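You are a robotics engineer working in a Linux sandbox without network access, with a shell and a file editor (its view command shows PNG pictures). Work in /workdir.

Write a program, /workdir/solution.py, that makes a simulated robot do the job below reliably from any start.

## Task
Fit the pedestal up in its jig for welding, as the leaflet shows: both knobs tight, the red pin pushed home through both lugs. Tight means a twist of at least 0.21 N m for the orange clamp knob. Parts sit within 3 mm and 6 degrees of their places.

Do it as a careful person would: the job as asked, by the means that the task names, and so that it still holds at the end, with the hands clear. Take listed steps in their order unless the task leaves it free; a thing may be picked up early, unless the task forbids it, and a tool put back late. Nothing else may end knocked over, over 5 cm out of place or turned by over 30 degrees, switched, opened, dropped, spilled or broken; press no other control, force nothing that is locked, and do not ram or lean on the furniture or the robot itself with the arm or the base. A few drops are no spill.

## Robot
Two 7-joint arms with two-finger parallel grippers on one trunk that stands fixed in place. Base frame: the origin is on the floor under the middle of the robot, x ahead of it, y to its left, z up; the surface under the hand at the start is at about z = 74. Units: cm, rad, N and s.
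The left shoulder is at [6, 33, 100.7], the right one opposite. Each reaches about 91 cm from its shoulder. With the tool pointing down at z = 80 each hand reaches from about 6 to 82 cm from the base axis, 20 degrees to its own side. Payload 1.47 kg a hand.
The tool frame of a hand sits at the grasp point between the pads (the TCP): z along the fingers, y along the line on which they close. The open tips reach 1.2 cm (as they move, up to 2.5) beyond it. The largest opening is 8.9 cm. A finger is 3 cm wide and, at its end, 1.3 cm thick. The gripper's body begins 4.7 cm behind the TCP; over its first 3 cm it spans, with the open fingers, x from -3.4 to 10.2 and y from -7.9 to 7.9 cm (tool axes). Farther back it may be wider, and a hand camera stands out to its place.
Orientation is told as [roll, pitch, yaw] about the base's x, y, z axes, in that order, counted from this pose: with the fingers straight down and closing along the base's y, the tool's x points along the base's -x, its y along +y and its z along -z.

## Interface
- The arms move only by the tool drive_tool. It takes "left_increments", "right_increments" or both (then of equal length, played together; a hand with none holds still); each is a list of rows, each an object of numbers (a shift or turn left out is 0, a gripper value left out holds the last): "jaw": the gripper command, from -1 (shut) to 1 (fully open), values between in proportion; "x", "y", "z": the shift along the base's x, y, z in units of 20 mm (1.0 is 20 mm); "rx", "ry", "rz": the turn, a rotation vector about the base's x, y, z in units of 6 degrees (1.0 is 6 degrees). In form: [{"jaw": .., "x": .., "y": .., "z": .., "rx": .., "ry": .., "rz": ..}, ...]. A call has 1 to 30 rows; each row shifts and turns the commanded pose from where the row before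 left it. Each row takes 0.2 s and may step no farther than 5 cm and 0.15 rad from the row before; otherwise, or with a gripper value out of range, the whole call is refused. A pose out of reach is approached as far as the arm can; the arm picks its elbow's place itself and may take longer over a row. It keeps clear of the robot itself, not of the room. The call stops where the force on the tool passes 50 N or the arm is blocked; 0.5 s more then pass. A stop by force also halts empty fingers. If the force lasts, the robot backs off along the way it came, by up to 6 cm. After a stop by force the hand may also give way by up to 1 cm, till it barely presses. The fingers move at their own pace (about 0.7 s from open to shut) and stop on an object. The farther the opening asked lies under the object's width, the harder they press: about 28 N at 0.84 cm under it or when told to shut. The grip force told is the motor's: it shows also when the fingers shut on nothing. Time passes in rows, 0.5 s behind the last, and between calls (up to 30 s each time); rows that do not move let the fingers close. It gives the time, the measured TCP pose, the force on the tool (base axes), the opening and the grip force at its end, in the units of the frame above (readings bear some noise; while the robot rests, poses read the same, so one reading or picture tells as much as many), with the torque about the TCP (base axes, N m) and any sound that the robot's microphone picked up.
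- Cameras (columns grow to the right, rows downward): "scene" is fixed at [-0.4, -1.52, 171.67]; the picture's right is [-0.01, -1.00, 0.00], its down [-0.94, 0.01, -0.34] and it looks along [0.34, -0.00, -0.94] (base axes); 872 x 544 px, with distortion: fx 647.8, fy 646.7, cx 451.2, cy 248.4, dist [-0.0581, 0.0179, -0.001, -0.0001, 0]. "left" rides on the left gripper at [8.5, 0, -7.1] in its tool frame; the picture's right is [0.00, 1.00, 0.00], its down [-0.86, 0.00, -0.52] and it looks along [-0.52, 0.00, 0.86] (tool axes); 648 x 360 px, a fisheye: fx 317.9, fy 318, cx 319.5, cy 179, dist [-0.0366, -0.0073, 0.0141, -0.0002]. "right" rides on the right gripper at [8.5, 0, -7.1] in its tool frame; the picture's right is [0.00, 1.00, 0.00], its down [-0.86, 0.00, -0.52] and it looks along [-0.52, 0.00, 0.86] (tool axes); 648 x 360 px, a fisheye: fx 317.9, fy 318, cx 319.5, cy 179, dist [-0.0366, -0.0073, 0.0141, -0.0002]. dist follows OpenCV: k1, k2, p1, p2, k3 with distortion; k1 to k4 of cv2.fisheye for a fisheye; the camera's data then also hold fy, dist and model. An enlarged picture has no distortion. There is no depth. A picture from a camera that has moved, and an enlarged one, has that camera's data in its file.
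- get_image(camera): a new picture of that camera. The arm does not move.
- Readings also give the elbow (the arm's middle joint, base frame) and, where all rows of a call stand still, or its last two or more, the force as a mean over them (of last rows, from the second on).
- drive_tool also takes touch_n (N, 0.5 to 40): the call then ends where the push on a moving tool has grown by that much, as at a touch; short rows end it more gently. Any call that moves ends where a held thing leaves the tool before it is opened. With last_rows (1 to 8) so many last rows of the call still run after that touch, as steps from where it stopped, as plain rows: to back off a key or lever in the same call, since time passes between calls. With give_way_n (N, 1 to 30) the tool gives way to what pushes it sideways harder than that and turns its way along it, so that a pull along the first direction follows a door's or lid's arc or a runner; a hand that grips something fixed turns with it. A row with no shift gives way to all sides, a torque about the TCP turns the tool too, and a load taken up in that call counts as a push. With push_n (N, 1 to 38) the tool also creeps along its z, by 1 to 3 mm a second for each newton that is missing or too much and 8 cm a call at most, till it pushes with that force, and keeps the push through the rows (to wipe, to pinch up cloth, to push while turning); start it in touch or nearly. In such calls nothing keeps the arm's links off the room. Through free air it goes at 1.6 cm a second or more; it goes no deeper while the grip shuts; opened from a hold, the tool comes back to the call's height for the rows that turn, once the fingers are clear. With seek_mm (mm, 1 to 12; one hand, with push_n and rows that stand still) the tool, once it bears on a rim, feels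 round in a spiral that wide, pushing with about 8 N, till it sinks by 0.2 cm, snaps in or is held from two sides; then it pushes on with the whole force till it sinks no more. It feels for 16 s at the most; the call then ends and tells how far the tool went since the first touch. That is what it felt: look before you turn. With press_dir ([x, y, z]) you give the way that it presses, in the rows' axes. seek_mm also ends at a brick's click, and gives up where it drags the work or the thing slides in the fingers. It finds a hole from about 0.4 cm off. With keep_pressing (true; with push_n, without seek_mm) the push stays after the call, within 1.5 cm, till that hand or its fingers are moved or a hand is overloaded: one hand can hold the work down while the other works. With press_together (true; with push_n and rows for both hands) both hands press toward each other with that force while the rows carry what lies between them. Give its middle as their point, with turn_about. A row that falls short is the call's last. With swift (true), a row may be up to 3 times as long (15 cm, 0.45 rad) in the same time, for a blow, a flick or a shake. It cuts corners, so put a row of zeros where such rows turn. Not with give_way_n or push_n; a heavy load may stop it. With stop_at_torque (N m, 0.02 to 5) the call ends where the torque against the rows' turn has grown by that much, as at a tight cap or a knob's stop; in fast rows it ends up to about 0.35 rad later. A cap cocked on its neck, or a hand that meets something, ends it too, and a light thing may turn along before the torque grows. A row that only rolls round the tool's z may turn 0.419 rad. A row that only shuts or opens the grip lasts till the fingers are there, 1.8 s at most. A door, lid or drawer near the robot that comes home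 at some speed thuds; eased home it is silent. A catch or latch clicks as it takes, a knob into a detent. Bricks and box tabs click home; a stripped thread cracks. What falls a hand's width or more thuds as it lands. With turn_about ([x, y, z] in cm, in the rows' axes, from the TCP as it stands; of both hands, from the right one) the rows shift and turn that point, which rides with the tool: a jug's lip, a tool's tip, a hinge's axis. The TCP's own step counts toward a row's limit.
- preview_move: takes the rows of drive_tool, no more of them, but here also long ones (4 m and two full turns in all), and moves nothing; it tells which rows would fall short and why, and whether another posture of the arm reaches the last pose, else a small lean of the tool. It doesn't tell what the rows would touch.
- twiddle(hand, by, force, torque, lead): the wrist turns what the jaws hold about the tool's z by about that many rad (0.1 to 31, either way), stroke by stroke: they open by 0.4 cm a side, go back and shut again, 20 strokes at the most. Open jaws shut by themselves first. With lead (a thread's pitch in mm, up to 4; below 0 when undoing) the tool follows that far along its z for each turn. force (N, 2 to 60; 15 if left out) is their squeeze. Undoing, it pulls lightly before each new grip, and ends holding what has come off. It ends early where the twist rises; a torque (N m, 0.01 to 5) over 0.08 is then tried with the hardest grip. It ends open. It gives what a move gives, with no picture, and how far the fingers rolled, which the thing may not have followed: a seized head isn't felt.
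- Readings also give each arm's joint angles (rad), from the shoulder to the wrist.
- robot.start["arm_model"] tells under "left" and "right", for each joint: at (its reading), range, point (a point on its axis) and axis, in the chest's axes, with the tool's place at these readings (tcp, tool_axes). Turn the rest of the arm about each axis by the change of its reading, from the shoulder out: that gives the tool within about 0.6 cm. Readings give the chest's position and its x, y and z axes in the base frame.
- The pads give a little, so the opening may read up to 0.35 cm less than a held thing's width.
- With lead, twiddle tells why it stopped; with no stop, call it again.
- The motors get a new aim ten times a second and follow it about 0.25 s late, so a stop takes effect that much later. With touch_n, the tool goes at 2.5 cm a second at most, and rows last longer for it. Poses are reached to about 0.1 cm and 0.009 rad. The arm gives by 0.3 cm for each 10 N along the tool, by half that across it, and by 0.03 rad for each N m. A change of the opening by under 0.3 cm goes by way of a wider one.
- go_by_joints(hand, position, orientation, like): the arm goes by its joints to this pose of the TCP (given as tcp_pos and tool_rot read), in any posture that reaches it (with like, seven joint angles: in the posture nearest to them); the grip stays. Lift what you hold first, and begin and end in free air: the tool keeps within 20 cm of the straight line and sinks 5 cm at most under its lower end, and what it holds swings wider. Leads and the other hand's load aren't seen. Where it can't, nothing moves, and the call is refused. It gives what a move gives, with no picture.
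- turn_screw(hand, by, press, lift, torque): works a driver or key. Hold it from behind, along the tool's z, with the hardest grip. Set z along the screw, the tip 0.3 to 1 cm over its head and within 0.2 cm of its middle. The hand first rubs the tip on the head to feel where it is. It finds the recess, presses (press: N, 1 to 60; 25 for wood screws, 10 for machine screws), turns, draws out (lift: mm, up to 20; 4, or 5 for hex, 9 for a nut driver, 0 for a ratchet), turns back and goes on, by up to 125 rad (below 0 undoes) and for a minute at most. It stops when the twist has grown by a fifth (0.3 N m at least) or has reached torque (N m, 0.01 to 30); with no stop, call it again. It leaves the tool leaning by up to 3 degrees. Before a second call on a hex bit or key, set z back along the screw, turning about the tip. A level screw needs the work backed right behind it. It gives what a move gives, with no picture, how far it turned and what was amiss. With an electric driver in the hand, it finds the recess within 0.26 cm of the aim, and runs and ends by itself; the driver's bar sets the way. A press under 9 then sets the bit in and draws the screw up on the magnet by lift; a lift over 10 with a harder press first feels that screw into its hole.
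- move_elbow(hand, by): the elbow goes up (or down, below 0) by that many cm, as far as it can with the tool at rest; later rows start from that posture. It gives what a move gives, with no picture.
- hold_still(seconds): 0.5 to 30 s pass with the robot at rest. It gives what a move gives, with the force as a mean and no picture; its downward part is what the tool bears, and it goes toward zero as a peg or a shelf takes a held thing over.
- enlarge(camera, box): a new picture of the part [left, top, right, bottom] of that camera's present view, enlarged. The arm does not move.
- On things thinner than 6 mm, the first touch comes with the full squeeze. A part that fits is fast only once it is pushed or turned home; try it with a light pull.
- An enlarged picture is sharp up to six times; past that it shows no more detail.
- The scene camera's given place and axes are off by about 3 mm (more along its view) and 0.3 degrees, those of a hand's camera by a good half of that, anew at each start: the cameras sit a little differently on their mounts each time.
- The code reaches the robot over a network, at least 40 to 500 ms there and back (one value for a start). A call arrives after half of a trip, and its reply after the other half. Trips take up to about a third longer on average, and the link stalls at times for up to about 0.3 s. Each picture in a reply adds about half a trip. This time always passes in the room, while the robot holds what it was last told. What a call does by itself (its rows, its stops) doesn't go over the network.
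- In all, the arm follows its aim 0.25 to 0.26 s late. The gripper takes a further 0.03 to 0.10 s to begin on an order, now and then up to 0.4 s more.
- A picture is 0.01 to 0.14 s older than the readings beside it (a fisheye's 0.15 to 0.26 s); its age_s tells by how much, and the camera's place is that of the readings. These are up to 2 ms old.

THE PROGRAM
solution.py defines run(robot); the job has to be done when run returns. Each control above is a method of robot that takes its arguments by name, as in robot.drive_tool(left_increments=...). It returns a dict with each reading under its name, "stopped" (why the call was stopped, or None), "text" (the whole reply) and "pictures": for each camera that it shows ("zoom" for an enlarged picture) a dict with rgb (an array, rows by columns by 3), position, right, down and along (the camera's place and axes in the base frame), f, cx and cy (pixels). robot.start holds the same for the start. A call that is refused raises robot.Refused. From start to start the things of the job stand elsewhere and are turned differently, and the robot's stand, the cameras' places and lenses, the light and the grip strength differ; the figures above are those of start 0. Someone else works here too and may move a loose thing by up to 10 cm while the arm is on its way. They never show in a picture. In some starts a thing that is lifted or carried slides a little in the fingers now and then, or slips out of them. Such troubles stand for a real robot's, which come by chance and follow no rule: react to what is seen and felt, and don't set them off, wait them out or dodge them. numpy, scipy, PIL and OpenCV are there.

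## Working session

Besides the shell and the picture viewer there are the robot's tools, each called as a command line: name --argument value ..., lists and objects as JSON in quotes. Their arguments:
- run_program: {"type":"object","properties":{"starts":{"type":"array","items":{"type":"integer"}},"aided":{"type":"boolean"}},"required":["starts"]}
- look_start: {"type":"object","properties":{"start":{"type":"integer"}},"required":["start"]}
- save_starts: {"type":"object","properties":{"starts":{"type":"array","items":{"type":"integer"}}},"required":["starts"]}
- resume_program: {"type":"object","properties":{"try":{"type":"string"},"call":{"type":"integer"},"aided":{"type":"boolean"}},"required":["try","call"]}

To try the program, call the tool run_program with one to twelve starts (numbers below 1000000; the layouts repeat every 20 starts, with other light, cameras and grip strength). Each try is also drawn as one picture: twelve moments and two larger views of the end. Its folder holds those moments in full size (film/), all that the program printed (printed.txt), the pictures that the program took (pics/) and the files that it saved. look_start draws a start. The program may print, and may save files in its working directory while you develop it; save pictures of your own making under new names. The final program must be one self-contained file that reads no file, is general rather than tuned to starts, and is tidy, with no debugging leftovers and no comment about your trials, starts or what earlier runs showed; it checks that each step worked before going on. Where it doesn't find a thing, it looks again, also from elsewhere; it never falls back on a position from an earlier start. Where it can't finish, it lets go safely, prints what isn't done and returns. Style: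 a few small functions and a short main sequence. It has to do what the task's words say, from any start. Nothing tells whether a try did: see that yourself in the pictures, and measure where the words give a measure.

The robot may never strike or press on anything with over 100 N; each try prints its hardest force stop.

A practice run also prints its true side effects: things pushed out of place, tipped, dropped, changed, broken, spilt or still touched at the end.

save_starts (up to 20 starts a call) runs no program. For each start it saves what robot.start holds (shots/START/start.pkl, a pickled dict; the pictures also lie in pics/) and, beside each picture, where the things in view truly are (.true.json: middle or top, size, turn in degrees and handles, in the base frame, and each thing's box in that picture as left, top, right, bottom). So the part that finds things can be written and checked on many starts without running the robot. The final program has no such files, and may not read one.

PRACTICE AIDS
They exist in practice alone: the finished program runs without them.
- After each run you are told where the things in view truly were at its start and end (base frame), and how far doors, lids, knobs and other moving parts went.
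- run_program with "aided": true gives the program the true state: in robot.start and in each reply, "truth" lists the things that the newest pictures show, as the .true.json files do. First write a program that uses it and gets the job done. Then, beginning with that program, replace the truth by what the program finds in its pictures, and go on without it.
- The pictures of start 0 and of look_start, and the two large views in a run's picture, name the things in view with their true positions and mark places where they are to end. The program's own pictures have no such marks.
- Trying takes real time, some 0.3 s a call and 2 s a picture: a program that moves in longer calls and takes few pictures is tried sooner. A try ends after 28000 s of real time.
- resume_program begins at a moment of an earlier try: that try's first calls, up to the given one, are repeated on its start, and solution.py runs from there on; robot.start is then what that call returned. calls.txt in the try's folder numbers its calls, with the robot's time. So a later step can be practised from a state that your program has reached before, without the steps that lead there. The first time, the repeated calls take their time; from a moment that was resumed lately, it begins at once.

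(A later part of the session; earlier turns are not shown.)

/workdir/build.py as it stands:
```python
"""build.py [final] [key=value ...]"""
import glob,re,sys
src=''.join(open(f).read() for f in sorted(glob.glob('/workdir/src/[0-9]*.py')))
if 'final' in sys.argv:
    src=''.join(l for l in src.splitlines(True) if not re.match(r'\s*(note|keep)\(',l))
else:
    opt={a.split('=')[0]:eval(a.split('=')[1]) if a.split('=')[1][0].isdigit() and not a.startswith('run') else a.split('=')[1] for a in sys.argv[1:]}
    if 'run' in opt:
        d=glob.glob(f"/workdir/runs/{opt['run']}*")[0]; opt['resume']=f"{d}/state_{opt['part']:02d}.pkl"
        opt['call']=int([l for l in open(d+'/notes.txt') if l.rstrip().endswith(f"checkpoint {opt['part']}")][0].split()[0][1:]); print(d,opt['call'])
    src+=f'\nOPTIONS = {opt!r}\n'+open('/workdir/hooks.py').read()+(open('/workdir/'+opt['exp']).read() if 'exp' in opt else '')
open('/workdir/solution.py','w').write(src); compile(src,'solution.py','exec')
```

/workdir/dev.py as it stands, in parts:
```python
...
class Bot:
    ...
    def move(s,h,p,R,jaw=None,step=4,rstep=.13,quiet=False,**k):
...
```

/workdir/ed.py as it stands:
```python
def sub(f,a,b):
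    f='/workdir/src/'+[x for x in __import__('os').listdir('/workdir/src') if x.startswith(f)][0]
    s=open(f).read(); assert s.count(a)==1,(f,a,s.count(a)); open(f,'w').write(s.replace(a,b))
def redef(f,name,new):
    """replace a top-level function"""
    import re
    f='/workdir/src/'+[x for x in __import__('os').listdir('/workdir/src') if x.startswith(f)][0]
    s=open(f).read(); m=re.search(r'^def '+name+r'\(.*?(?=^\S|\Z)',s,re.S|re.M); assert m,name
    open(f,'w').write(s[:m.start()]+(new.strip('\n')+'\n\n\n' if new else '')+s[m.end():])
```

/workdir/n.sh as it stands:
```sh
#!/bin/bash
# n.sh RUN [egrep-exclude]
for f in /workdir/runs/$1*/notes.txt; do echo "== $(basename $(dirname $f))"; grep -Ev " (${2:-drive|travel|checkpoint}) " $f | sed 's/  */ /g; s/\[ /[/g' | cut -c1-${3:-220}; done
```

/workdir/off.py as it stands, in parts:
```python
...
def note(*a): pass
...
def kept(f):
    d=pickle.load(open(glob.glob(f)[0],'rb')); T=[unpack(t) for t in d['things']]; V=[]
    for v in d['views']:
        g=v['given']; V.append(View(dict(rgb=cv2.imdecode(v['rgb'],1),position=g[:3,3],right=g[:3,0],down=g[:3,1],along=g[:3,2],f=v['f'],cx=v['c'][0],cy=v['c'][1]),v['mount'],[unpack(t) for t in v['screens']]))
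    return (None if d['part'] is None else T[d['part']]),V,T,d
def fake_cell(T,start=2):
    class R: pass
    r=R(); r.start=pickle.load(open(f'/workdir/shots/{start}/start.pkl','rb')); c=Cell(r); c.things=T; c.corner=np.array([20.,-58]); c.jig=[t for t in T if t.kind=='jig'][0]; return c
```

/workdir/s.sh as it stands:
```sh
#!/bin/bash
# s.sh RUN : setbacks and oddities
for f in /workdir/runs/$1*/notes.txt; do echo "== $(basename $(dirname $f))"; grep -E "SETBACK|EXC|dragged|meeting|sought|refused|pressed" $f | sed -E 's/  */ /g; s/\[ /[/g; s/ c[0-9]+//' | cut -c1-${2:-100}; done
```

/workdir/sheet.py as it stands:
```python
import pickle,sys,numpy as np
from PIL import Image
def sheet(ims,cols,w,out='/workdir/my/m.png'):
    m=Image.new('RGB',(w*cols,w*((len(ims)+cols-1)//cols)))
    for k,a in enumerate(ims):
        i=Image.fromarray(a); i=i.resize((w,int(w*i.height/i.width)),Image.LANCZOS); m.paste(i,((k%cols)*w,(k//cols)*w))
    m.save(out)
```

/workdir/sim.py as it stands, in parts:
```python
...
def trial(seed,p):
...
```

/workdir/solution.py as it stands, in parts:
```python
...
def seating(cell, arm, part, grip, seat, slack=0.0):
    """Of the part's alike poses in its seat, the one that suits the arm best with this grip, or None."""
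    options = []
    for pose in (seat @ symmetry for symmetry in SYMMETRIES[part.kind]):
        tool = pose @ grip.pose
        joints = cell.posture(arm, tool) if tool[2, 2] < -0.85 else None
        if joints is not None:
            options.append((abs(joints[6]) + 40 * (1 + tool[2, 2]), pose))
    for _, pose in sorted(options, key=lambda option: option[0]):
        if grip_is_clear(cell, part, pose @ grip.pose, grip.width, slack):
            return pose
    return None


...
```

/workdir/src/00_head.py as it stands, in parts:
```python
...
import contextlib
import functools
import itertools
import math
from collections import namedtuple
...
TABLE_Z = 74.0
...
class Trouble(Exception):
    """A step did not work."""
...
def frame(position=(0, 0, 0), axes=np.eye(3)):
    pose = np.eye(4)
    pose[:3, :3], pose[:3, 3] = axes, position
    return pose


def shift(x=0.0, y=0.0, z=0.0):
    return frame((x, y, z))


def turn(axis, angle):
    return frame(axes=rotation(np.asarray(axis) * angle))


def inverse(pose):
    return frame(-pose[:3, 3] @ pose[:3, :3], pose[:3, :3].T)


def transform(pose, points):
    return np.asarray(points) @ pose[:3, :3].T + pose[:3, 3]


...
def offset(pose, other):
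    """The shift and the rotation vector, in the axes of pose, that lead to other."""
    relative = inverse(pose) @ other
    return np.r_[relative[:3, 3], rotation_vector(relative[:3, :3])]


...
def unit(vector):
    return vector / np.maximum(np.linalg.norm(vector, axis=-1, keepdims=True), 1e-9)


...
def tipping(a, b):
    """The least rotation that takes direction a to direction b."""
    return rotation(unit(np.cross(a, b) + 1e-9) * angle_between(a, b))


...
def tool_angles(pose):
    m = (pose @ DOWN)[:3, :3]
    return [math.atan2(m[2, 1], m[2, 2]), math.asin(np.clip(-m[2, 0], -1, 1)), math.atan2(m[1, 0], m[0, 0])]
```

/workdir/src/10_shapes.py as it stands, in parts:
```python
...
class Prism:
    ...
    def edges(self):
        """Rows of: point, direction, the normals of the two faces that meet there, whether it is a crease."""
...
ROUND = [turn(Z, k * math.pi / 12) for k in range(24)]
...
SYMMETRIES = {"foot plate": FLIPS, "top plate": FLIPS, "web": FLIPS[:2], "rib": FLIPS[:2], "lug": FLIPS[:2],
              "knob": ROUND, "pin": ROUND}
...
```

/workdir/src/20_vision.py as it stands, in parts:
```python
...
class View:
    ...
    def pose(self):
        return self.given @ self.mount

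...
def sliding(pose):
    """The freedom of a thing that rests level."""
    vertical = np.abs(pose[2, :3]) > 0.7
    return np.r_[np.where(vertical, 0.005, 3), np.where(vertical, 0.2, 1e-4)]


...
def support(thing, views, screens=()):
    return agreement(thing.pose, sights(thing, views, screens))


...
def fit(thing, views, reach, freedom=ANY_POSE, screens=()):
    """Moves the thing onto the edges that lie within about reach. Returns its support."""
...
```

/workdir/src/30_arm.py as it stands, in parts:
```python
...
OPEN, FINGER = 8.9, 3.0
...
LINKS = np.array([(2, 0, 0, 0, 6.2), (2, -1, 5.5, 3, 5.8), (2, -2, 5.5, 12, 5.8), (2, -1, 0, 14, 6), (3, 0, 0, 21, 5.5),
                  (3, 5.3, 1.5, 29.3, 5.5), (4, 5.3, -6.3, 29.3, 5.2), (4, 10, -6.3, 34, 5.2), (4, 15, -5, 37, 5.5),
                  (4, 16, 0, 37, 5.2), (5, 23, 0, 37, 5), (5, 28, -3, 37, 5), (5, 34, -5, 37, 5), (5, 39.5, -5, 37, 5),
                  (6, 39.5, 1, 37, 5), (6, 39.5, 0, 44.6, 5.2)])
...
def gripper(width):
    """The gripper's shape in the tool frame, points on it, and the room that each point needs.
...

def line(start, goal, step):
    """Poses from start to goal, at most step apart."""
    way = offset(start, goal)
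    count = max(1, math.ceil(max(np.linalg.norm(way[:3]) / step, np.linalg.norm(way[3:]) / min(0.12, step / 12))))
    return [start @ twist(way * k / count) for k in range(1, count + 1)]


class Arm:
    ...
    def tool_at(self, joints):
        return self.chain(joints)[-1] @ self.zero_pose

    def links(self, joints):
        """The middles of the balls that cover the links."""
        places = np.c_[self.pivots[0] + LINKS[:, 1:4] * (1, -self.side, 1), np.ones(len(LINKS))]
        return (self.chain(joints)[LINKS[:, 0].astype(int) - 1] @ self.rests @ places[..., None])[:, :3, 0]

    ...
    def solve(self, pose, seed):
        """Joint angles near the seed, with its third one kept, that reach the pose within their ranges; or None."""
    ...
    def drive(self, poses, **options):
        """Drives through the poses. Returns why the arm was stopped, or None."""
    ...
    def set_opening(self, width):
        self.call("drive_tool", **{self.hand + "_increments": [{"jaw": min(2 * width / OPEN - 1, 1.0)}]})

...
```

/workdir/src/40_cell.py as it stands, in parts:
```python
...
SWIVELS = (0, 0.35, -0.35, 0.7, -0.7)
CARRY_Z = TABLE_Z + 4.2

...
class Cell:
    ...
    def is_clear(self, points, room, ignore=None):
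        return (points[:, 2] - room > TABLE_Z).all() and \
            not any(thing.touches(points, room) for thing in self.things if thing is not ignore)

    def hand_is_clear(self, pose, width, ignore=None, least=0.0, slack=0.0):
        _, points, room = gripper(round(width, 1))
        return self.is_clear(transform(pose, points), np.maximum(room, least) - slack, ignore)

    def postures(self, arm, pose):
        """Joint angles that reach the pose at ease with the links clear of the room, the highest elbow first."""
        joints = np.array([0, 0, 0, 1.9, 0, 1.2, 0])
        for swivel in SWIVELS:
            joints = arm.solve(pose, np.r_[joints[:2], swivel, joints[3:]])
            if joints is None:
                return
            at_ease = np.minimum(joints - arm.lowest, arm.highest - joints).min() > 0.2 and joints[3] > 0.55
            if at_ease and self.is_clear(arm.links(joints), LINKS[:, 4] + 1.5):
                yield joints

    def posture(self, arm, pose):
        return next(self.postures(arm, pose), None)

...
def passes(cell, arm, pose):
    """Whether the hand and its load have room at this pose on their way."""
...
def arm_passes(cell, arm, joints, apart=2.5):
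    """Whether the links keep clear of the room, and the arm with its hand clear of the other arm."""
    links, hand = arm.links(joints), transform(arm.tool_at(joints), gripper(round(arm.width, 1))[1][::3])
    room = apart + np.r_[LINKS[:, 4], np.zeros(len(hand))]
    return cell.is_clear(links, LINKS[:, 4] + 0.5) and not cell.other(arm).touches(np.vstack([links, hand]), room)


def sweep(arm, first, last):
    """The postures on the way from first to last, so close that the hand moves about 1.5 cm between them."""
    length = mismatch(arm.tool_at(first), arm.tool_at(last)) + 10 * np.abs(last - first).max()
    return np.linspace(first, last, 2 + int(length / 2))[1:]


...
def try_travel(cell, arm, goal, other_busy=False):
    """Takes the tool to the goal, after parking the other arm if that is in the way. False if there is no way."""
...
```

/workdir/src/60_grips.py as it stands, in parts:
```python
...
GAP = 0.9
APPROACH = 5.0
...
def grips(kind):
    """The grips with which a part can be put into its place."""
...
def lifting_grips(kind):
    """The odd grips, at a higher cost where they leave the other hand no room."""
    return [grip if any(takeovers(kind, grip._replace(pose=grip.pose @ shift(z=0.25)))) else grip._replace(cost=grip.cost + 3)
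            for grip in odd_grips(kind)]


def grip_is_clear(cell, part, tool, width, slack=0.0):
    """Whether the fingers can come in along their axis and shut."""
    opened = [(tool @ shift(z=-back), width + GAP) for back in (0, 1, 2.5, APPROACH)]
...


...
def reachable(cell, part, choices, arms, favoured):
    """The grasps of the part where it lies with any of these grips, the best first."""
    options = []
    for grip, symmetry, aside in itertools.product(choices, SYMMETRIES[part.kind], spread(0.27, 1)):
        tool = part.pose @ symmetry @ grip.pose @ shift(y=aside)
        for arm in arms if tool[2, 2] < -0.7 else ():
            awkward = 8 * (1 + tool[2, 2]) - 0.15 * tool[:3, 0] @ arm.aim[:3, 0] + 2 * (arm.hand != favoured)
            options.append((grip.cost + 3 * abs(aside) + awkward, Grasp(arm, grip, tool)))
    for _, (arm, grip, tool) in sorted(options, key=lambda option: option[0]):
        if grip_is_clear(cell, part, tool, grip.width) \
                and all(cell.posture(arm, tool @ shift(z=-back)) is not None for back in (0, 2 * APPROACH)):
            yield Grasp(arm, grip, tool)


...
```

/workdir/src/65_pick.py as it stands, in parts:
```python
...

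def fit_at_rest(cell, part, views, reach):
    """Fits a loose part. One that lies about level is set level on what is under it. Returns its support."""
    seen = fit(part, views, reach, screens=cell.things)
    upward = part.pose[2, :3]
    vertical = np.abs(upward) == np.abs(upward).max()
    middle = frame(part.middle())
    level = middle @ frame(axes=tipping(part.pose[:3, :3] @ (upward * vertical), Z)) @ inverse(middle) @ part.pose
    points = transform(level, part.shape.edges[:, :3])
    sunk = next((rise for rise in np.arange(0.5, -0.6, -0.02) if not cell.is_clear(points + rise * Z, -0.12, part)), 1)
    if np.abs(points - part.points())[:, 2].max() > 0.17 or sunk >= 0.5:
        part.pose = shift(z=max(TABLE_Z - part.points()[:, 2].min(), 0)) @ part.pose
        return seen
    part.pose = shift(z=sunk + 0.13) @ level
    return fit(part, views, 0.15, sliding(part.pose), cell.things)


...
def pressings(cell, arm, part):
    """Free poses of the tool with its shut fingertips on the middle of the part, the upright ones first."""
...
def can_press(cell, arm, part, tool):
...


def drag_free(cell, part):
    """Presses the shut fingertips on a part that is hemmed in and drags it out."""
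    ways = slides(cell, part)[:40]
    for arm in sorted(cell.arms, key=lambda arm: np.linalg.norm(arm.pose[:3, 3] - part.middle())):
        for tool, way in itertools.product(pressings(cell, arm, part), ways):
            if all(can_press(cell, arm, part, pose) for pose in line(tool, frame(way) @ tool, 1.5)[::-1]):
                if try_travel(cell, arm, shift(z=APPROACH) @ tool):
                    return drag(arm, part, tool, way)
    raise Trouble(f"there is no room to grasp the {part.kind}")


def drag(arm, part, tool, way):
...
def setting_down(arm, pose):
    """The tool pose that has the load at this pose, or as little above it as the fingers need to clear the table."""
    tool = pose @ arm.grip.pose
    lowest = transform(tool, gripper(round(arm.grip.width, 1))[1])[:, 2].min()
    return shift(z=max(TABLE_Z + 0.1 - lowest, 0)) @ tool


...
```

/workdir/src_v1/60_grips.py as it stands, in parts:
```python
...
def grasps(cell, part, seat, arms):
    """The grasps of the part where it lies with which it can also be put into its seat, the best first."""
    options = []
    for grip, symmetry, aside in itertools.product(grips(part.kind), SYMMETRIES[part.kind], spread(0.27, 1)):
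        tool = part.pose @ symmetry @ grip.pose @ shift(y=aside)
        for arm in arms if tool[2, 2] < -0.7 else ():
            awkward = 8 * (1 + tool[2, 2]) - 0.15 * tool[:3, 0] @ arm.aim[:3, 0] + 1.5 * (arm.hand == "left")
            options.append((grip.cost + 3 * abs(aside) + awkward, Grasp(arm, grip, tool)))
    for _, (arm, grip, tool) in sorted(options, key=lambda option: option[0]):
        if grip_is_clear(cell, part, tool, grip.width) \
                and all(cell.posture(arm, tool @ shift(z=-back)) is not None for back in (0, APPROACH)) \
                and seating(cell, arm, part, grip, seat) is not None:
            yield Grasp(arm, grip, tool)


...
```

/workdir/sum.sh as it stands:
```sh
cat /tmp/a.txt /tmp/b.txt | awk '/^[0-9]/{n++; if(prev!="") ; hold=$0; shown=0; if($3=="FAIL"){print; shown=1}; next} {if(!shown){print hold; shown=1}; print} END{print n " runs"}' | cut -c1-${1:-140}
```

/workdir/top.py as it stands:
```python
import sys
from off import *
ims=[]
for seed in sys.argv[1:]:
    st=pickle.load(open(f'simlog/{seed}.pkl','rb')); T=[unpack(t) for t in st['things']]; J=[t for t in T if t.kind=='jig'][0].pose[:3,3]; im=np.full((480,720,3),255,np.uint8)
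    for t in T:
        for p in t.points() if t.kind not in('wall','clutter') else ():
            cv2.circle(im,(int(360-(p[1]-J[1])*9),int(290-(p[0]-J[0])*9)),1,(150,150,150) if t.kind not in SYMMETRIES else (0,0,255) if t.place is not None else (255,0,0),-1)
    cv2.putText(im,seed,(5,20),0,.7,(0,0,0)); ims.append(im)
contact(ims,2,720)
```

```bash
sleep 560; cd /workdir; sh sum.sh 130
```

```text
146 029_start9 FAIL 116s 459 drops 3 drags 1 REPEATS 
      DROP knob [22.94 -9.3  75.48] [-0.93 -0.13  0.34] 
      DROP knob [45.24  5.77 75.48] [-0.93  0.12  0.34] 
      DROP web [48.45  5.54 75.38] [ 0.2  -0.08  0.98] 
      SETBACK the right arm finds no free way travel<hover<insert<fit_part<assemble 
      PUT web [25.91  0.   76.86] 
      PUT web [ 25.91 -21.    76.86]
149 030_start36 FAIL 61s 598 drops 3 drags 0 REPEATS 
      DROP knob [ 54.26 -47.61  75.48] [-0.57 -0.75  0.34] 
      DROP lug [ 37.24 -10.74  76.11] [-0.18  0.44  0.88] 
      DROP lug [ 38.48 -20.24  77.91] [ 0.98  0.22 -0.01] 
      SETBACK there is no room to grasp the lug drag_free<drag<pick_up<fit_part<assemble
150 030_start37 FAIL 88s 374 drops 0 drags 0 REPEATS 
      SETBACK the right arm finds no free way travel<hover<insert<fit_part<assemble 
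      PUT top plate [54.98 23.41 74.3 ]
73 runs
```

```bash
cd /workdir && pkill -f sim.py; for s in 146 150; do grep -m1 -B7 -A3 "SETBACK the right" simlog/$s.txt | cut -c1-150; echo; done; python3 top.py 146 150
```

```text
travel right [ 29.4  -19.45  91.45] [-0.07 -0.7   0.    2.93  0.88  1.17  2.6 ] 91.5 @991
in hand web [0. 0. 0. 0. 0. 0.] 0.8
grasp right 3.4 [0.7853981633974481, 2.4142132542739602e-09, 1.0000002607868167e-09]
down [ 0.  -0.   0.1  0.  -0.   0. ]
shut 0.5 [ 0.  -0.   0.1  0.  -0.   0. ]
travel left [ 42.  50. 114.] [-0.44 -0.24  0.    1.8   0.    1.59 -0.44] 114.0 @992
no route right [38.48 -6.34 86.78] @994
SETBACK the right arm finds no free way travel<hover<insert<fit_part<assemble
no route right [ 27.07 -24.4   81.77] @996
no route right [ 32.4  -19.93  81.77] @997
no route right [ 30.07 -24.4   81.77] @999

travel right [54.39 23.01 81.3 ] [ 0.74  1.19  0.35  0.68 -0.37  1.22 -2.76] 81.3 @1227
over top plate [54.98 23.41 74.3 ] 0.8
travel right [54.39 23.01 81.29] [ 0.74  1.19  0.35  0.68 -0.37  1.21 -2.76] 81.3 @1228
grasp right 1.1 [0.0, -0.10000000000000012, 0.6010654351392272]
down [ 0.   0.   0.1  0.  -0.   0. ]
shut 5.8 [ 0.   0.   0.1  0.  -0.   0. ]
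no route right [ 42.05 -12.72  88.73] @1230
SETBACK the right arm finds no free way travel<hover<insert<fit_part<assemble
no route right [54.81 23.3  78.8 ] @1230
no route right [31.5  -3.22 78.8 ] @1233
no route right [31.5  -2.78 78.8 ] @1235
```

```bash
cd /workdir && cat > /tmp/e.py <<'EOF'
from ed import *
sub('60','''        if grip_is_clear(cell, part, pose @ grip.pose, grip.width, slack) \\
                and cell.posture(arm, shift(z=2 * APPROACH) @ pose @ grip.pose) is not None:
''','''        if grip_is_clear(cell, part, pose @ grip.pose, grip.width, slack):
''')
sub('60','for back in (0, 2 * APPROACH))','for back in (0, APPROACH))')
sub('40','''        """Joint angles that reach the pose at ease with the links clear of the room, the highest elbow first."""
        joints = np.array([0, 0, 0, 1.9, 0, 1.2, 0])
''','''        """Joint angles that reach the pose at ease, clear of the room and free to rise; the highest elbow first."""
        joints, risen = np.array([0, 0, 0, 1.9, 0, 1.2, 0]), shift(z=max(RISEN_Z - pose[2, 3], 0)) @ pose
''')
sub('40','''LINKS[:, 4] + 1.5):
                yield joints''','''LINKS[:, 4] + 1.5) and arm.solve(risen, joints) is not None:
                yield joints''')
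sub('40','CARRY_Z = TABLE_Z + 4.2','CARRY_Z, RISEN_Z = TABLE_Z + 4.2, TABLE_Z + 19')
EOF
PYTHONPATH=. python3 /tmp/e.py; (timeout 570 python3 sim.py list 146,20,15,16,17,3,4 0.07 > /tmp/a.txt 2>&1 & timeout 570 python3 sim.py list 150,47,76,55,6,9 0.07 > /tmp/b.txt 2>&1; wait); sh sum.sh; cat /tmp/a.txt /tmp/b.txt | grep "^[0-9]" | cut -c1-60
```

```text
146 029_start9 FAIL 133s 459 drops 3 drags 1 REPEATS 
      DROP knob [22.94 -9.3  75.48] [-0.93 -0.13  0.34] 
      DROP knob [45.24  5.77 75.48] [-0.93  0.12  0.34] 
      DROP web [48.45  5.54 75.38] [ 0.2  -0.08  0.98] 
      SETBACK the right arm finds no free way travel<hover<insert<fit_part<assemble 
      PUT web [25.91  0.   76.86] 
      PUT web [ 25.91 -21.    76.86]
3 029_start13 ok 52s 632 drops 1 drags 0 
      DROP pin [ 53.07 -27.11  76.42] [-0.91  0.26 -0.31] 
      SETBACK the left arm finds no free way travel<hover<insert<fit_part<assemble 
      PUT pin [36.   -9.1  75.18]
6 029_start9 FAIL 68s 416 drops 2 drags 0 REPEATS 
      PUT knob [ 32.  -21.   75.6] 
      DROP web [32.46 -5.48 76.18] [0.11 0.47 0.88] 
      DROP web [29.81 -2.12 75.77] [ 0.27 -0.1  -0.96] 
      SETBACK the right arm finds no free way travel<hover<insert<fit_part<assemble 
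      PUT web [ 25.91 -21.    76.86]
13 runs
146 029_start9 FAIL 133s 459 drops 3 drags 1 REPEATS 
20 022_start5 ok 56s 528 drops 1 drags 0
15 032_start100 ok 67s 629 drops 2 drags 0
16 032_start102 ok 113s 578 drops 1 drags 1
17 032_start103 ok 62s 635 drops 2 drags 0
3 029_start13 ok 52s 632 drops 1 drags 0 
4 029_start14 ok 32s 508 drops 0 drags 0
150 030_start37 ok 63s 511 drops 0 drags 0
47 030_start30 ok 96s 639 drops 2 drags 1
76 032_start102 ok 112s 576 drops 1 drags 1
55 032_start100 ok 81s 725 drops 3 drags 0
6 029_start9 FAIL 68s 416 drops 2 drags 0 REPEATS 
9 030_start36 ok 35s 555 drops 1 drags 0
```

```bash
cd /workdir && cat > t39.py <<'EOF'
import sys,sim,off
from off import *
_t=off.travel
def tr(cell,arm,goal):
    try: return _t(cell,arm,goal)
    except off.Trouble as e:
        if 'no free' not in str(e): raise
        print(arm.hand,arm.aim[:3,3],np.round(tool_angles(arm.aim),2),arm.joints,'->',goal[:3,3],np.round(tool_angles(goal),2)); print(arm.lowest,arm.highest)
        arr=list(cell.postures(arm,goal)); print(arr,[off.arm_passes(cell,arm,j,4.5) for j in arr])
        for h in min(arm.aim[2,3],goal[2,3])+np.array([0,3,7,14,20]):
            s,e=(shift(z=max(h-p[2,3],0))@p for p in (arm.aim,goal)); f,l=arm.solve(s,arm.joints),arm.solve(e,arr[0]) if arr else None
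            if f is None or l is None: print(h,f,l); continue
            A=off.sweep(arm,f,l); print(round(h),''.join('.' if off.arm_passes(cell,arm,j) else 'w' if not cell.is_clear(arm.links(j),LINKS[:,4]+.5) else 'a' for j in A),''.join('.' if off.passes(cell,arm,arm.tool_at(j)) else 'x' for j in A),round(min(arm.tool_at(j)[2,3] for j in A),1))
        sys.exit()
off.travel=tr
sim.trial(int(sys.argv[1]),0.07)
EOF
(python3 t39.py 6 > /tmp/a.txt & python3 t39.py 3 > /tmp/b.txt; wait; cat /tmp/a.txt /tmp/b.txt)
```

```text
right [29.4   -7.895 82.895] [0.79 0.   0.  ] [ 0.566 -0.241  0.     2.874  1.55   0.639  2.329] -> [35.68  -6.341 86.784] [-0.   -0.   -1.57]
[-3.054 -2.025 -3.054 -0.052 -3.054 -1.658 -3.054] [3.054 2.059 3.054 3.159 3.054 3.107 3.054]
[array([ 0.731, -0.087,  0.   ,  2.448,  0.   ,  0.781, -0.84 ]), array([ 0.38 , -0.092,  0.35 ,  2.448,  0.045,  0.781, -0.874]), array([ 1.082, -0.094, -0.35 ,  2.45 , -0.046,  0.781, -0.805]), array([ 0.028, -0.114,  0.7  ,  2.448,  0.105,  0.784, -0.92 ]), array([ 1.434, -0.113, -0.7  ,  2.447, -0.103,  0.784, -0.761])] [True, True, True, True, True]
83 .......................... .xxxxxxxxxxxxxxxxxxxxxx... 83.1
86 .......................... .....xxxxxxxxxxxxxxxxxx... 85.9
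90 wwwwwww..................... ............................ 89.6
97 wwwwwwwwwwwwwwwww............ ............................. 96.6
102.89504616537161 None [ 0.731 -0.269  0.     2.141  0.     1.269 -0.84 ]
left [39.925 -8.07  85.93 ] [-0.79  0.   -0.  ] [0.104 0.25  0.7   2.294 1.371 0.398 2.644] -> [ 46.982 -30.185  89.018] [-0.   -0.   -1.57]
[-3.054 -2.025 -3.054 -0.052 -3.054 -1.658 -3.054] [3.054 2.059 3.054 3.159 3.054 3.107 3.054]
[] []
85.9301989667259 [0.104 0.25  0.7   2.294 1.371 0.398 2.644] None
88.9301989667259 [0.089 0.158 0.7   2.303 1.297 0.46  2.762] None
92.9301989667259 [0.063 0.047 0.7   2.299 1.212 0.55  2.898] None
99.9301989667259 None None
105.9301989667259 None None
```

```bash
cd /workdir && cat > /tmp/e.py <<'EOF'
from ed import *
sub('40','''            if at_ease and self.is_clear(arm.links(joints), LINKS[:, 4] + 1.5) and arm.solve(risen, joints) is not None:
''','''            if at_ease and all(each is not None and self.is_clear(arm.links(each), LINKS[:, 4] + 1.5)
                               for each in (joints, arm.solve(risen, joints))):
''')
EOF
PYTHONPATH=. python3 /tmp/e.py; (timeout 570 python3 sim.py list 146,15,35,115,9 0.07 > /tmp/a.txt 2>&1 & timeout 570 python3 sim.py list 6,55,95,75,26,46 0.07 > /tmp/b.txt 2>&1; wait); sh sum.sh; cat /tmp/a.txt /tmp/b.txt | grep "^[0-9]" | cut -c1-60
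cat > e_left.py <<'EOF'

_reachable = reachable
reachable = lambda cell, part, choices, arms, favoured: _reachable(cell, part, choices, sorted(arms, key=lambda a: a.hand)[:1] if favoured == "right" and part.kind != "pin" and len(arms) == 2 else arms, favoured)
EOF
python3 build.py exp=e_left.py
```

```text
10 runs
146 029_start9 ok 124s 715 drops 3 drags 1
15 032_start100 ok 65s 629 drops 2 drags 0
35 032_start100 ok 33s 541 drops 1 drags 0
115 032_start100 ok 66s 652 drops 2 drags 1
9 030_start36 ok 34s 555 drops 1 drags 0
6 029_start9 ok 87s 636 drops 2 drags 0
55 032_start100 ok 78s 725 drops 3 drags 0
95 032_start100 ok 92s 563 drops 1 drags 0
75 032_start100 ok 52s 557 drops 1 drags 0
26 029_start9 ok 68s 653 drops 2 drags 1
```

run_program --starts '[108,111]'

```text
start 108: the program ran to its end; ended at 2730 s after 1047 calls; force stops 0; side effects: none; picture: runs/033_start108/film.png
truly, at the start (base frame, cm): long foot plate middle [25.3, 0.6, 74.3], turned 99.0 degrees; short top plate middle [44.8, 24.3, 75.3], turned -143.0 degrees; long web middle [52.5, 18.0, 77.5], turned -90.0 degrees; cross rib middle [52.5, -3.5, 76.9], turned -90.0 degrees; eye lug middle [52.5, -14.0, 76.8], turned -90.0 degrees; long web middle [52.5, 6.0, 77.5], turned -90.0 degrees; cross rib middle [52.5, -8.5, 76.9], turned -90.0 degrees; eye lug middle [52.5, -19.0, 76.8], turned -90.0 degrees; red gauge pin middle [40.4, -27.0, 76.4], turned 0.0 degrees; orange clamp knob middle [36.4, -38.4, 75.6], turned -111.0 degrees; orange clamp knob middle [29.8, -30.0, 75.6], turned 156.0 degrees; pedestal leaflet middle [71.9, -3.6, 87.3], turned -89.0 degrees
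truly, at the end (base frame, cm): long foot plate middle [37.0, -3.0, 76.7], turned 90.0 degrees; short top plate middle [44.8, 24.3, 75.3], turned -143.0 degrees; long web middle [52.5, 18.0, 77.5], turned -90.0 degrees; cross rib middle [52.5, -3.5, 76.9], turned -90.0 degrees; eye lug middle [52.5, -14.0, 76.8], turned -90.0 degrees; long web middle [48.3, 8.8, 74.6], turned -99.0 degrees; cross rib middle [52.5, -8.5, 76.9], turned -90.0 degrees; eye lug middle [52.5, -19.0, 76.8], turned -90.0 degrees; red gauge pin middle [40.4, -27.0, 76.4], turned 0.0 degrees; orange clamp knob middle [37.0, 5.0, 78.6], turned -135.0 degrees; orange clamp knob middle [37.0, -11.0, 78.6], turned -7.0 degrees; yellow plug middle [43.7, 47.2, 74.8], turned 0.0 degrees; blue plug middle [39.3, 45.2, 74.8], turned 0.0 degrees; red plug middle [34.9, 45.8, 74.8], turned 0.0 degrees; white plug middle [30.5, 44.9, 74.8], turned 0.0 degrees; green plug middle [26.1, 47.8, 74.8], turned 0.0 degrees
Stopped: there is no way to grasp the web. Not fitted: web, web, rib, rib, top plate, lug, lug, pin.

start 111: the program ran to its end; ended at 1579 s after 706 calls; force stops 0; side effects: none; picture: runs/033_start111/film.png
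truly, at the start (base frame, cm): long foot plate middle [33.3, -1.4, 75.5], turned 123.0 degrees; short top plate middle [48.4, -6.2, 75.6], turned -132.0 degrees; long web middle [57.5, -2.0, 77.5], turned -90.0 degrees; cross rib middle [57.5, -23.5, 76.9], turned -90.0 degrees; eye lug middle [57.5, -34.0, 76.8], turned -90.0 degrees; long web middle [57.5, -14.0, 77.5], turned -90.0 degrees; cross rib middle [57.5, -28.5, 76.9], turned -90.0 degrees; eye lug middle [57.5, -39.0, 76.8], turned -90.0 degrees; red gauge pin middle [45.5, -47.0, 76.4], turned 0.0 degrees; orange clamp knob middle [44.5, -56.2, 75.6], turned 140.0 degrees; orange clamp knob middle [37.4, -46.6, 75.6], turned 124.0 degrees; blue plug middle [44.3, 25.2, 74.8], turned 0.0 degrees; red plug middle [39.9, 25.8, 74.8], turned 0.0 degrees; white plug middle [35.5, 24.9, 74.8], turned 0.0 degrees; yellow plug middle [48.7, 27.2, 74.8], turned 0.0 degrees; pedestal leaflet middle [76.9, -23.8, 87.3], turned -103.0 degrees
truly, at the end (base frame, cm): long foot plate middle [42.0, -23.0, 76.7], turned 90.0 degrees; short top plate middle [42.0, -22.9, 82.3], turned 90.0 degrees; long web middle [40.6, -22.9, 79.5], turned -90.0 degrees; cross rib middle [42.0, -19.5, 79.5], turned -90.0 degrees; eye lug middle [42.0, -25.2, 84.5], turned -90.0 degrees; long web middle [43.4, -22.9, 79.5], turned 90.0 degrees; cross rib middle [42.0, -26.3, 79.5], turned -90.0 degrees; eye lug middle [41.9, -20.6, 84.5], turned 90.0 degrees; red gauge pin middle [42.0, -23.5, 85.2], turned -180.0 degrees; orange clamp knob middle [42.0, -15.0, 78.6], turned 37.0 degrees; orange clamp knob middle [42.0, -31.0, 78.6], turned -170.0 degrees
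```

```bash
cd /workdir; ./s.sh 033 110 | uniq -f2 -c | cut -c1-130 | head -50; ./n.sh 033_start108 'checkpoint|travel|sits|inspected' 130 | grep -v "drive.*None $" | awk -F'[# ]' '/web/{w=1} w' | uniq -c -f3 | cut -c6-130 | head -60
```

```text
      1 == 033_start108
      1 #198 t734 SETBACK the web slipped out of the fingers
      1 #239 t846 dragged [0.776 2.898 0. ] [47.97 9.43 77.31] [-0.1 -2.4 7.7]
      1 #252 t878 dragged [-1.035 3.864 0. ] [47.2 12.83 77.28] [0. -4.4 6.9]
      1 #266 t908 dragged [-0.776 2.898 0. ] [47.35 12.05 77.29] [0.5 -4.4 8.7]
      1 #279 t941 dragged [-1.294 4.83 0. ] [46.71 14. 77.21] [-1.3 -4.8 8.7]
      1 #295 t972 SETBACK the web is not where it was
      1 #334 t1085 dragged [0. 3. 0.] [47.64 12.73 77.29] [-1.5 -3.6 6.6]
      1 #347 t1113 dragged [0.518 -1.932 0. ] [47.84 8.43 77.32] [-2.6 2.3 9.1]
      1 #360 t1146 dragged [-1.035 3.864 0. ] [47. 11.79 77.28] [-0.4 -4.9 9. ]
      1 #373 t1173 dragged [-0.776 -2.898 0. ] [47.12 7.43 77.28] [-0.8 4.2 8.8]
      1 #382 t1187 SETBACK there is no way to grasp the web
      1 #406 t1246 dragged [0. 6. 0.] [47.34 13.04 77.29] [-1.4 -4.3 6.7]
      1 #419 t1276 dragged [-0. -2. 0.] [47.24 8.55 77.29] [-1.8 2.5 9.7]
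      1 #432 t1307 dragged [0.518 1.932 0. ] [47.98 10.29 77.31] [0. -1.5 8.1]
      1 #445 t1344 dragged [-1.414 1.414 0. ] [46.83 11.22 77.27] [2.1 -3.4 6.6]
      1 #454 t1357 SETBACK there is no way to grasp the web
      1 #479 t1415 dragged [-0. -2. 0.] [47.34 8.7 77.24] [-3.1 3.4 11.2]
      1 #492 t1445 dragged [-0.776 2.898 0. ] [46.87 11. 77.27] [0.9 -4.5 6.8]
      1 #505 t1477 dragged [0. 2. 0.] [47.18 12.16 77.27] [-1.3 -4.7 7.2]
      1 #518 t1506 dragged [0. 2. 0.] [47.12 12.21 77.28] [-2.1 -4.5 8.6]
      1 #527 t1521 SETBACK there is no way to grasp the web
      1 #552 t1577 dragged [0. 2. 0.] [47.32 12.14 77.28] [-2.4 -4.5 8.9]
      1 #565 t1604 dragged [-0. -2. 0.] [47.44 8.6 77.31] [-0.9 2.4 8.9]
      1 #578 t1635 dragged [-0.776 2.898 0. ] [46.96 10.95 77.28] [1.1 -4.7 7.7]
      1 #591 t1671 dragged [0. 2. 0.] [47.18 12.27 77.3 ] [-0.5 -3.6 8.7]
      1 #600 t1684 SETBACK there is no way to grasp the web
      1 #625 t1740 dragged [-0. -2. 0.] [47.41 8.48 77.25] [-1.4 2.6 9.9]
      1 #638 t1770 dragged [-0.776 2.898 0. ] [46.98 11.2 77.26] [1.2 -0.7 6.8]
      1 #651 t1801 dragged [1. -1.732 0. ] [47.98 9.54 77.31] [-1.9 1.9 8.4]
      1 #664 t1837 dragged [-0. -2. 0.] [47.93 7.49 77.33] [-1.9 1.5 7.2]
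      1 #673 t1851 SETBACK there is no way to grasp the web
      1 #698 t1910 dragged [0. 2. 0.] [47.99 9.33 77.31] [-1. -1.1 7.5]
      1 #711 t1941 dragged [-1.5 2.598 0. ] [46.73 11.49 77.27] [1. -4.3 6.1]
      1 #724 t1973 dragged [0. 3. 0.] [47.53 12.51 77.31] [-2.1 -4.9 9.8]
      1 #737 t2001 dragged [0. 3. 0.] [47.68 12.58 77.33] [-1.1 -3.9 7.9]
      1 #753 t2026 SETBACK there is no way to grasp the web
      1 #778 t2086 dragged [-0.776 2.898 0. ] [47.15 12.34 77.27] [-0.4 -4.6 7.6]
      1 #791 t2114 dragged [-0. -2. 0.] [47.33 8.7 77.3 ] [-2.5 3.9 10.7]
      1 #804 t2146 dragged [-0.776 2.898 0. ] [46.85 11.03 77.28] [-0.7 -4.2 7.1]
      1 #817 t2184 dragged [-0. -6. 0.] [47.27 4.51 77.32] [-0.3 1.3 9.2]
      1 #826 t2198 SETBACK there is no way to grasp the web
      1 #851 t2259 dragged [0. 8. 0.] [47.39 12.18 77.27] [0.8 -2.8 2.6]
      1 #864 t2287 dragged [0.518 -1.932 0. ] [47.87 8.3 77.32] [-3.6 3.5 8.2]
      1 #877 t2320 dragged [-1.035 3.864 0. ] [47.07 11.83 77.28] [-1. -4.4 7.6]
      1 #890 t2357 dragged [-1.035 -3.864 0. ] [46.8 6.02 77.28] [-0.6 -0.3 8.1]
      1 #899 t2371 SETBACK there is no way to grasp the web
      1 #924 t2430 dragged [0. 6. 0.] [47.08 11.65 77.27] [0.6 -3.3 8.6]
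      1 #937 t2460 dragged [0.776 -2.898 0. ] [48.1 8.77 77.3 ] [-1.4 3.6 8.8]
      1 #950 t2494 dragged [-1.553 -5.796 0. ] [46.71 2.64 77.26] [-0.4 -0.6 8.7]
 1 #189 t710 c163 located web [52.466 6.062 77.449] 0.690
 1 #192 t720 c166 over web [52.458 6.052 77.451] 0.888
 1 #193 t723 c166 grasp left 0.000 [-0. 0. -1.569]
 1 #195 t728 c166 down [0.058 -0.027 0.071 -0. -0.003 -0.003]
 1 #196 t729 c166 shut 0.500 [-0.052 0.012 0.001 0.003 0.004 -0.004]
 1 #198 t734 c167 drive left [-0.662 0.429 -0.105 -0.001 -0.012 1.397] stopped (left hand): the held thing left the tool; the
 1 #198 t734 c167 SETBACK the web slipped out of the fingers
 1 #215 t764 c187 find web 0.170 [56.157 -9.406 82.08 ] [-0.462 -0.6 0.653] [0.17 0.17 0.13 0.16 0.16]
 1 #215 t764 c204 find web 0.242 [43.866 2.514 80.303] [0.865 0.452 0.219] [0.15 0.14 0.2 0. 0.24]
 1 #215 t764 c222 find web 0.757 [47.057 6.741 74.392] [0.021 -0.074 0.997] [0.76 0.76 0.75 0.76 0.48]
 1 #235 t831 c228 located web [46.993 6.781 74.587] 0.802
 1 #238 t843 c232 drive left [-0.03 0.056 0. -0. -0. 0.001] stopped in row 12 (left hand): the force on the tool changed by a
 1 #239 t846 c232 dragged [0.776 2.898 0. ] [47.97 9.43 77.31] [-0.1 -2.4 7.7]
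 1 #248 t861 c235 located web [48.001 9.297 74.597] 0.770
 1 #251 t873 c239 drive left [-0.029 0.107 0. 0. -0.002 0.003] stopped in row 13 (left hand): the force on the tool changed b
 1 #252 t878 c239 dragged [-1.035 3.864 0. ] [47.2 12.83 77.28] [0. -4.4 6.9]
 1 #262 t893 c241 located web [47.887 9.694 74.575] 0.816
 1 #265 t905 c245 drive left [-0.016 0.124 0. -0.001 -0.001 0.002] stopped in row 13 (left hand): the force on the tool chang
 1 #266 t908 c245 dragged [-0.776 2.898 0. ] [47.35 12.05 77.29] [0.5 -4.4 8.7]
 1 #275 t923 c247 located web [47.968 9.703 74.64 ] 0.680
 1 #278 t936 c252 drive left [0.017 0.011 -0. 0.002 -0.001 0. ] stopped in row 12 (left hand): the force on the tool changed 
 1 #279 t941 c252 dragged [-1.294 4.83 0. ] [46.71 14. 77.21] [-1.3 -4.8 8.7]
 1 #289 t957 c254 located web [46.736 16.567 75.81 ] 0.184
 1 #295 t972 c255 located web [46.568 17.591 74.619] 0.225
 1 #295 t972 c255 SETBACK the web is not where it was
 1 #308 t994 c276 find web 0.185 [33.84 5.452 77.502] [-0.309 -0.69 0.655] [0.1 0.19 0.14 0. 0. ]
 1 #308 t994 c293 find web 0.177 [45.363 20.598 77.644] [-0.002 0.908 0.42 ] [0.12 0.18 0. 0.15 0. ]
 1 #308 t994 c311 find web 0.654 [47.574 10.06 74.552] [0.026 -0.075 0.997] [0.65 0.65 0.58 0.65 0.24]
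 1 #330 t1070 c317 located web [47.523 9.989 74.615] 0.811
 1 #333 t1082 c321 drive left [-0.02 -0.012 -0. 0.003 -0. -0. ] stopped in row 13 (left hand): the force on the tool changed 
 1 #334 t1085 c321 dragged [0. 3. 0.] [47.64 12.73 77.29] [-1.5 -3.6 6.6]
 1 #343 t1099 c323 located web [47.239 10.415 74.554] 0.789
 1 #346 t1110 c327 drive left [-0.024 -0.008 0. -0.003 0.001 0. ] stopped in row 13 (left hand): the force on the tool change
 1 #347 t1113 c327 dragged [0.518 -1.932 0. ] [47.84 8.43 77.32] [-2.6 2.3 9.1]
 1 #356 t1130 c330 located web [47.786 8.427 74.572] 0.797
 1 #359 t1141 c334 drive left [-0.032 -0.038 -0. 0.001 0.001 0.001] stopped in row 13 (left hand): the force on the tool chan
 1 #360 t1146 c334 dragged [-1.035 3.864 0. ] [47. 11.79 77.28] [-0.4 -4.9 9. ]
 1 #369 t1158 c335 located web [47.513 10.169 74.548] 0.795
 1 #372 t1169 c339 drive left [-0.004 0.029 0. -0.001 0.001 0. ] stopped in row 13 (left hand): the force on the tool changed
 1 #373 t1173 c339 dragged [-0.776 -2.898 0. ] [47.12 7.43 77.28] [-0.8 4.2 8.8]
 1 #382 t1187 c342 located web [47.265 7.367 74.573] 0.810
 1 #382 t1187 c342 SETBACK there is no way to grasp the web
 1 #402 t1228 c349 located web [47.253 7.373 74.582] 0.811
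 1 #405 t1240 c353 drive left [-0.01 -0.001 0. 0. 0.001 -0.001] stopped in row 13 (left hand): the force on the tool changed 
 1 #406 t1246 c353 dragged [0. 6. 0.] [47.34 13.04 77.29] [-1.4 -4.3 6.7]
 1 #415 t1259 c355 located web [47.144 10.634 74.576] 0.797
 1 #418 t1273 c359 drive left [0.02 0.001 0. 0.001 -0.001 -0.002] stopped in row 13 (left hand): the force on the tool change
 1 #419 t1276 c359 dragged [-0. -2. 0.] [47.24 8.55 77.29] [-1.8 2.5 9.7]
 1 #428 t1293 c362 located web [47.328 8.593 74.564] 0.822
 1 #431 t1304 c366 drive left [0.001 0.028 -0. -0.002 -0.001 0.003] stopped in row 12 (left hand): the force on the tool chan
 1 #432 t1307 c366 dragged [0.518 1.932 0. ] [47.98 10.29 77.31] [0. -1.5 8.1]
 1 #441 t1328 c369 located web [47.931 10.164 74.586] 0.819
 1 #444 t1341 c374 drive left [-0.031 -0.063 0. -0.002 -0.001 -0.001] stopped in row 12 (left hand): the force on the tool ch
 1 #445 t1344 c374 dragged [-1.414 1.414 0. ] [46.83 11.22 77.27] [2.1 -3.4 6.6]
 1 #454 t1357 c376 located web [47.25 10.714 74.552] 0.796
 1 #454 t1357 c376 SETBACK there is no way to grasp the web
 1 #475 t1400 c383 located web [47.24 10.679 74.579] 0.795
 1 #478 t1412 c387 drive left [0.003 0.051 -0. 0.002 0.001 0.001] stopped in row 12 (left hand): the force on the tool change
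 1 #479 t1415 c387 dragged [-0. -2. 0.] [47.34 8.7 77.24] [-3.1 3.4 11.2]
 1 #488 t1429 c390 located web [47.395 8.615 74.547] 0.807
```

```bash
cd /workdir && cat > /tmp/e.py <<'EOF'
from ed import *
sub('00','import functools\n','import functools\nimport heapq\n')
redef('65','fit_at_rest','''def levelled(part):
    """The part's pose, tipped about its middle till the nearest of its axes is vertical."""
    upward, middle = part.pose[2, :3], frame(part.middle())
    axis = part.pose[:3, :3] @ (upward * (np.abs(upward) == np.abs(upward).max()))
    return middle @ frame(axes=tipping(axis, Z)) @ inverse(middle) @ part.pose


def fit_at_rest(cell, part, views, reach):
    """Fits a loose part. One that lies about level is set level on what is under it. Returns its support."""
    seen = fit(part, views, reach, screens=cell.things)
    points = transform(levelled(part), part.shape.edges[:, :3])
    sunk = next((rise for rise in np.arange(0.5, -0.6, -0.02) if not cell.is_clear(points + rise * Z, -0.12, part)), 1)
    if np.abs(points - part.points())[:, 2].max() > 0.17 or sunk >= 0.5:
        part.pose = shift(z=max(TABLE_Z - part.points()[:, 2].min(), 0)) @ part.pose
        return seen
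    part.pose = shift(z=sunk + 0.13) @ levelled(part)
    return fit(part, views, 0.15, sliding(part.pose), cell.things)
''')
redef('65','slides','''def plain_grips(kind, pose):
    """The best few grips, in all their alike places on the part, for a part that lies so on a bare table."""
    options = (grip._replace(pose=symmetry @ grip.pose) for grip in sorted(grips(kind) + lifting_grips(kind), key=lambda grip: grip.cost)
               for symmetry in SYMMETRIES[kind][::3 if SYMMETRIES[kind] is ROUND else 1])
    return list(itertools.islice((grip for grip in options if (pose @ grip.pose)[2, 2] < -0.9 and
                                  lowest_point(pose @ grip.pose, grip.width) > TABLE_Z + 0.05), 8))


def has_room(cell, part, pose, choices):
    """Whether a hand could take the part at this pose with one of these grips, and with room to spare."""
    return any(all(cell.hand_is_clear(pose @ grip.pose, grip.width + wider, part) for wider in (0, GAP, 2 * GAP))
               and any(cell.posture(arm, pose @ grip.pose) is not None for arm in cell.arms) for grip in choices)


def is_blocked(cell, part, pose, outline):
    """Whether a part that is slid to this pose runs into something with these points of its outline."""
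    points = transform(pose, outline)
    points[:, 2] = np.maximum(points[:, 2] + 0.1, TABLE_Z + 0.2)
    return pose[0, 3] < cell.corner[0] + 3 or not cell.is_clear(points, -0.1, part)


def slides(cell, part):
    """Paths on which the part can be slid and turned to where a hand has room for it, the easiest first.

    A path is a list of level motions. A part that lies on others is taken to sink flat once it is off them.
    """
    middle, flat, outline = frame(part.middle()), levelled(part), part.shape.edges[::3, :3]
    flat = shift(z=TABLE_Z - transform(flat, outline)[:, 2].min()) @ flat
    outline = np.array([point for point in outline if not is_blocked(cell, part, part.pose, [point])] or outline)
    choices, wider = plain_grips(part.kind, flat), outline + 0.4 * unit((outline - part.shape.middle) * (1, 1, 0))
    queue, paths = [(0, (0, 0, 0), False, ())], {(): []}
    while queue and len(paths) < 6000:
        cost, state, sunk, before = heapq.heappop(queue)
        if state in paths:
            continue
        motion = middle @ shift(state[0] / 2, state[1] / 2) @ turn(Z, state[2] / 6) @ inverse(middle)
        paths[state], sunk = paths[before] + [motion], sunk or not is_blocked(cell, part, motion @ flat, outline)
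        pose = motion @ (flat if sunk else part.pose)
        if not is_blocked(cell, part, pose, outline):
            if len(paths[state]) > 2 and has_room(cell, part, pose, choices):
                yield paths[state]
            toll = 1 + 2 * is_blocked(cell, part, pose, wider)
            for step in [(x, y, 0) for x in (-1, 0, 1) for y in (-1, 0, 1)] + [(0, 0, -1), (0, 0, 1)]:
                heapq.heappush(queue, (cost + toll * math.hypot(*step[:2], 3 * step[2]), tuple(np.add(state, step)), sunk, state))
''')
redef('65','drag_free','''def drag_free(cell, part):
    """Presses the shut fingertips on a part that is hemmed in and drags it out."""
    tools = [(arm, tool) for arm in sorted(cell.arms, key=lambda arm: np.linalg.norm(arm.pose[:3, 3] - part.middle()))
             for tool in pressings(cell, arm, part)]
    for path in itertools.islice(slides(cell, part), 0, 400 if tools else 0, 4):
        for arm, tool in tools:
            if all(can_press(cell, arm, part, motion @ tool) for motion in path[::-2]) \\
                    and try_travel(cell, arm, shift(z=APPROACH) @ tool):
                return drag(arm, part, tool, path)
    raise Trouble(f"there is no room to grasp the {part.kind}")
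''')
redef('65','drag','''def drag(arm, part, tool, path):
    arm.set_opening(0)
    arm.move(shift(z=-1) @ tool, 0.5, touch_n=3)
    poses = [pose for a, b in zip(path, path[1:]) for pose in line(a @ arm.aim, b @ arm.aim, 0.6)]
    arm.drive([arm.aim] * 4 + poses, push_n=8, press_dir=[0, 0, -1])
    note("dragged", offset(frame(part.middle()), path[-1] @ frame(part.middle()))[[0, 1, 5]], len(path), arm.pose[:3, 3], arm.readings[arm.hand + "_force"])
    arm.aim = arm.pose
    arm.move(shift(z=APPROACH) @ arm.aim, 1.0)
    arm.set_opening(OPEN)
    part.pose = path[-1] @ part.pose
''')
sub('65','''    tool = pose @ arm.grip.pose
    lowest = transform(tool, gripper(round(arm.grip.width, 1))[1])[:, 2].min()
    return shift(z=max(TABLE_Z + 0.1 - lowest, 0)) @ tool
''','''    tool = pose @ arm.grip.pose
    return shift(z=max(TABLE_Z + 0.1 - lowest_point(tool, arm.grip.width), 0)) @ tool
''')
sub('30','def line(start','''def lowest_point(tool, width):
    return transform(tool, gripper(round(width, 1))[1])[:, 2].min()


def line(start''')
EOF
PYTHONPATH=. python3 /tmp/e.py; cat > t40.py <<'EOF'
from off import *
import sys
for f in sorted(glob.glob('runs/033_start108/k*loc_web*'))[1:60:7]:
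    p,V,T,d=kept(f); cell=fake_cell(T,8); cell.corner=np.array([20,-47.7]); t=time.process_time()
    L=list(itertools.islice(slides(cell,p),0,12,4)); m=frame(p.middle())
    print(f[-20:],d['call'],p.middle().round(1),round(math.degrees(math.atan2(*p.pose[1::-1,0]))),[(len(P),offset(m,P[-1]@m)[[0,1,5]].round(1).tolist()) for P in L],'%.0fs'%(time.process_time()-t))
EOF
python3 t40.py; grep checkpoint runs/033_start108/notes.txt | head -7
```

```text
108/k026_loc_web.pkl 235 [47.   6.8 74.6] 74 [(4, [-1.0, 0.0, 0.2]), (4, [-0.5, 0.5, 0.3]), (5, [-1.0, 1.0, 0.3])] 18s
108/k035_loc_web.pkl 343 [47.2 10.4 74.6] 61 [(7, [-1.5, -0.5, 0.3]), (10, [-1.5, -3.5, 0.3]), (9, [-2.0, 1.0, 0.5])] 4s
108/k043_loc_web.pkl 441 [47.9 10.2 74.6] 58 [(8, [-2.0, -0.5, 0.3]), (9, [-2.0, 0.5, 0.5]), (10, [-2.5, -0.0, 0.5])] 4s
108/k052_loc_web.pkl 548 [47.2 10.5 74.6] 60 [(7, [-1.5, -0.5, 0.3]), (7, [-1.0, 0.5, 0.5]), (10, [-1.5, -3.5, 0.3])] 3s
108/k060_loc_web.pkl 647 [46.9 11.2 74.5] 62 [(5, [-1.0, -0.5, 0.3]), (6, [-1.0, -0.5, 0.5]), (8, [-2.0, -0.5, 0.5])] 3s
108/k068_loc_web.pkl 747 [48.4 11.6 74.4] 68 [(9, [-3.0, 1.0, 0.0]), (10, [-3.5, 1.5, 0.0]), (9, [-2.5, 0.5, -0.2])] 1s
108/k077_loc_web.pkl 847 [47.3  4.6 74.6] 65 [(7, [-1.0, 1.5, 0.3]), (9, [-1.0, 2.5, 0.3]), (10, [-1.5, 2.5, 0.5])] 5s
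108/k085_loc_web.pkl 946 [48.   8.7 74.6] 71 [(6, [-2.0, 1.0, 0.2]), (7, [-2.5, 1.5, 0.2]), (6, [-1.5, -1.0, 0.3])] 4s
108/k093_loc_web.pkl 1045 [48.2  8.8 74.7] 81 [(5, [-2.0, 1.0, 0.0]), (6, [-2.5, -2.0, 0.0]), (6, [-1.5, -1.5, 0.2])] 2s
#51 t114 c100 checkpoint 0
#87 t199 c113 checkpoint 1
#131 t430 c127 checkpoint 2
#178 t672 c147 checkpoint 3
#228 t818 c225 checkpoint 4
#323 t1056 c314 checkpoint 5
#395 t1214 c346 checkpoint 6
```

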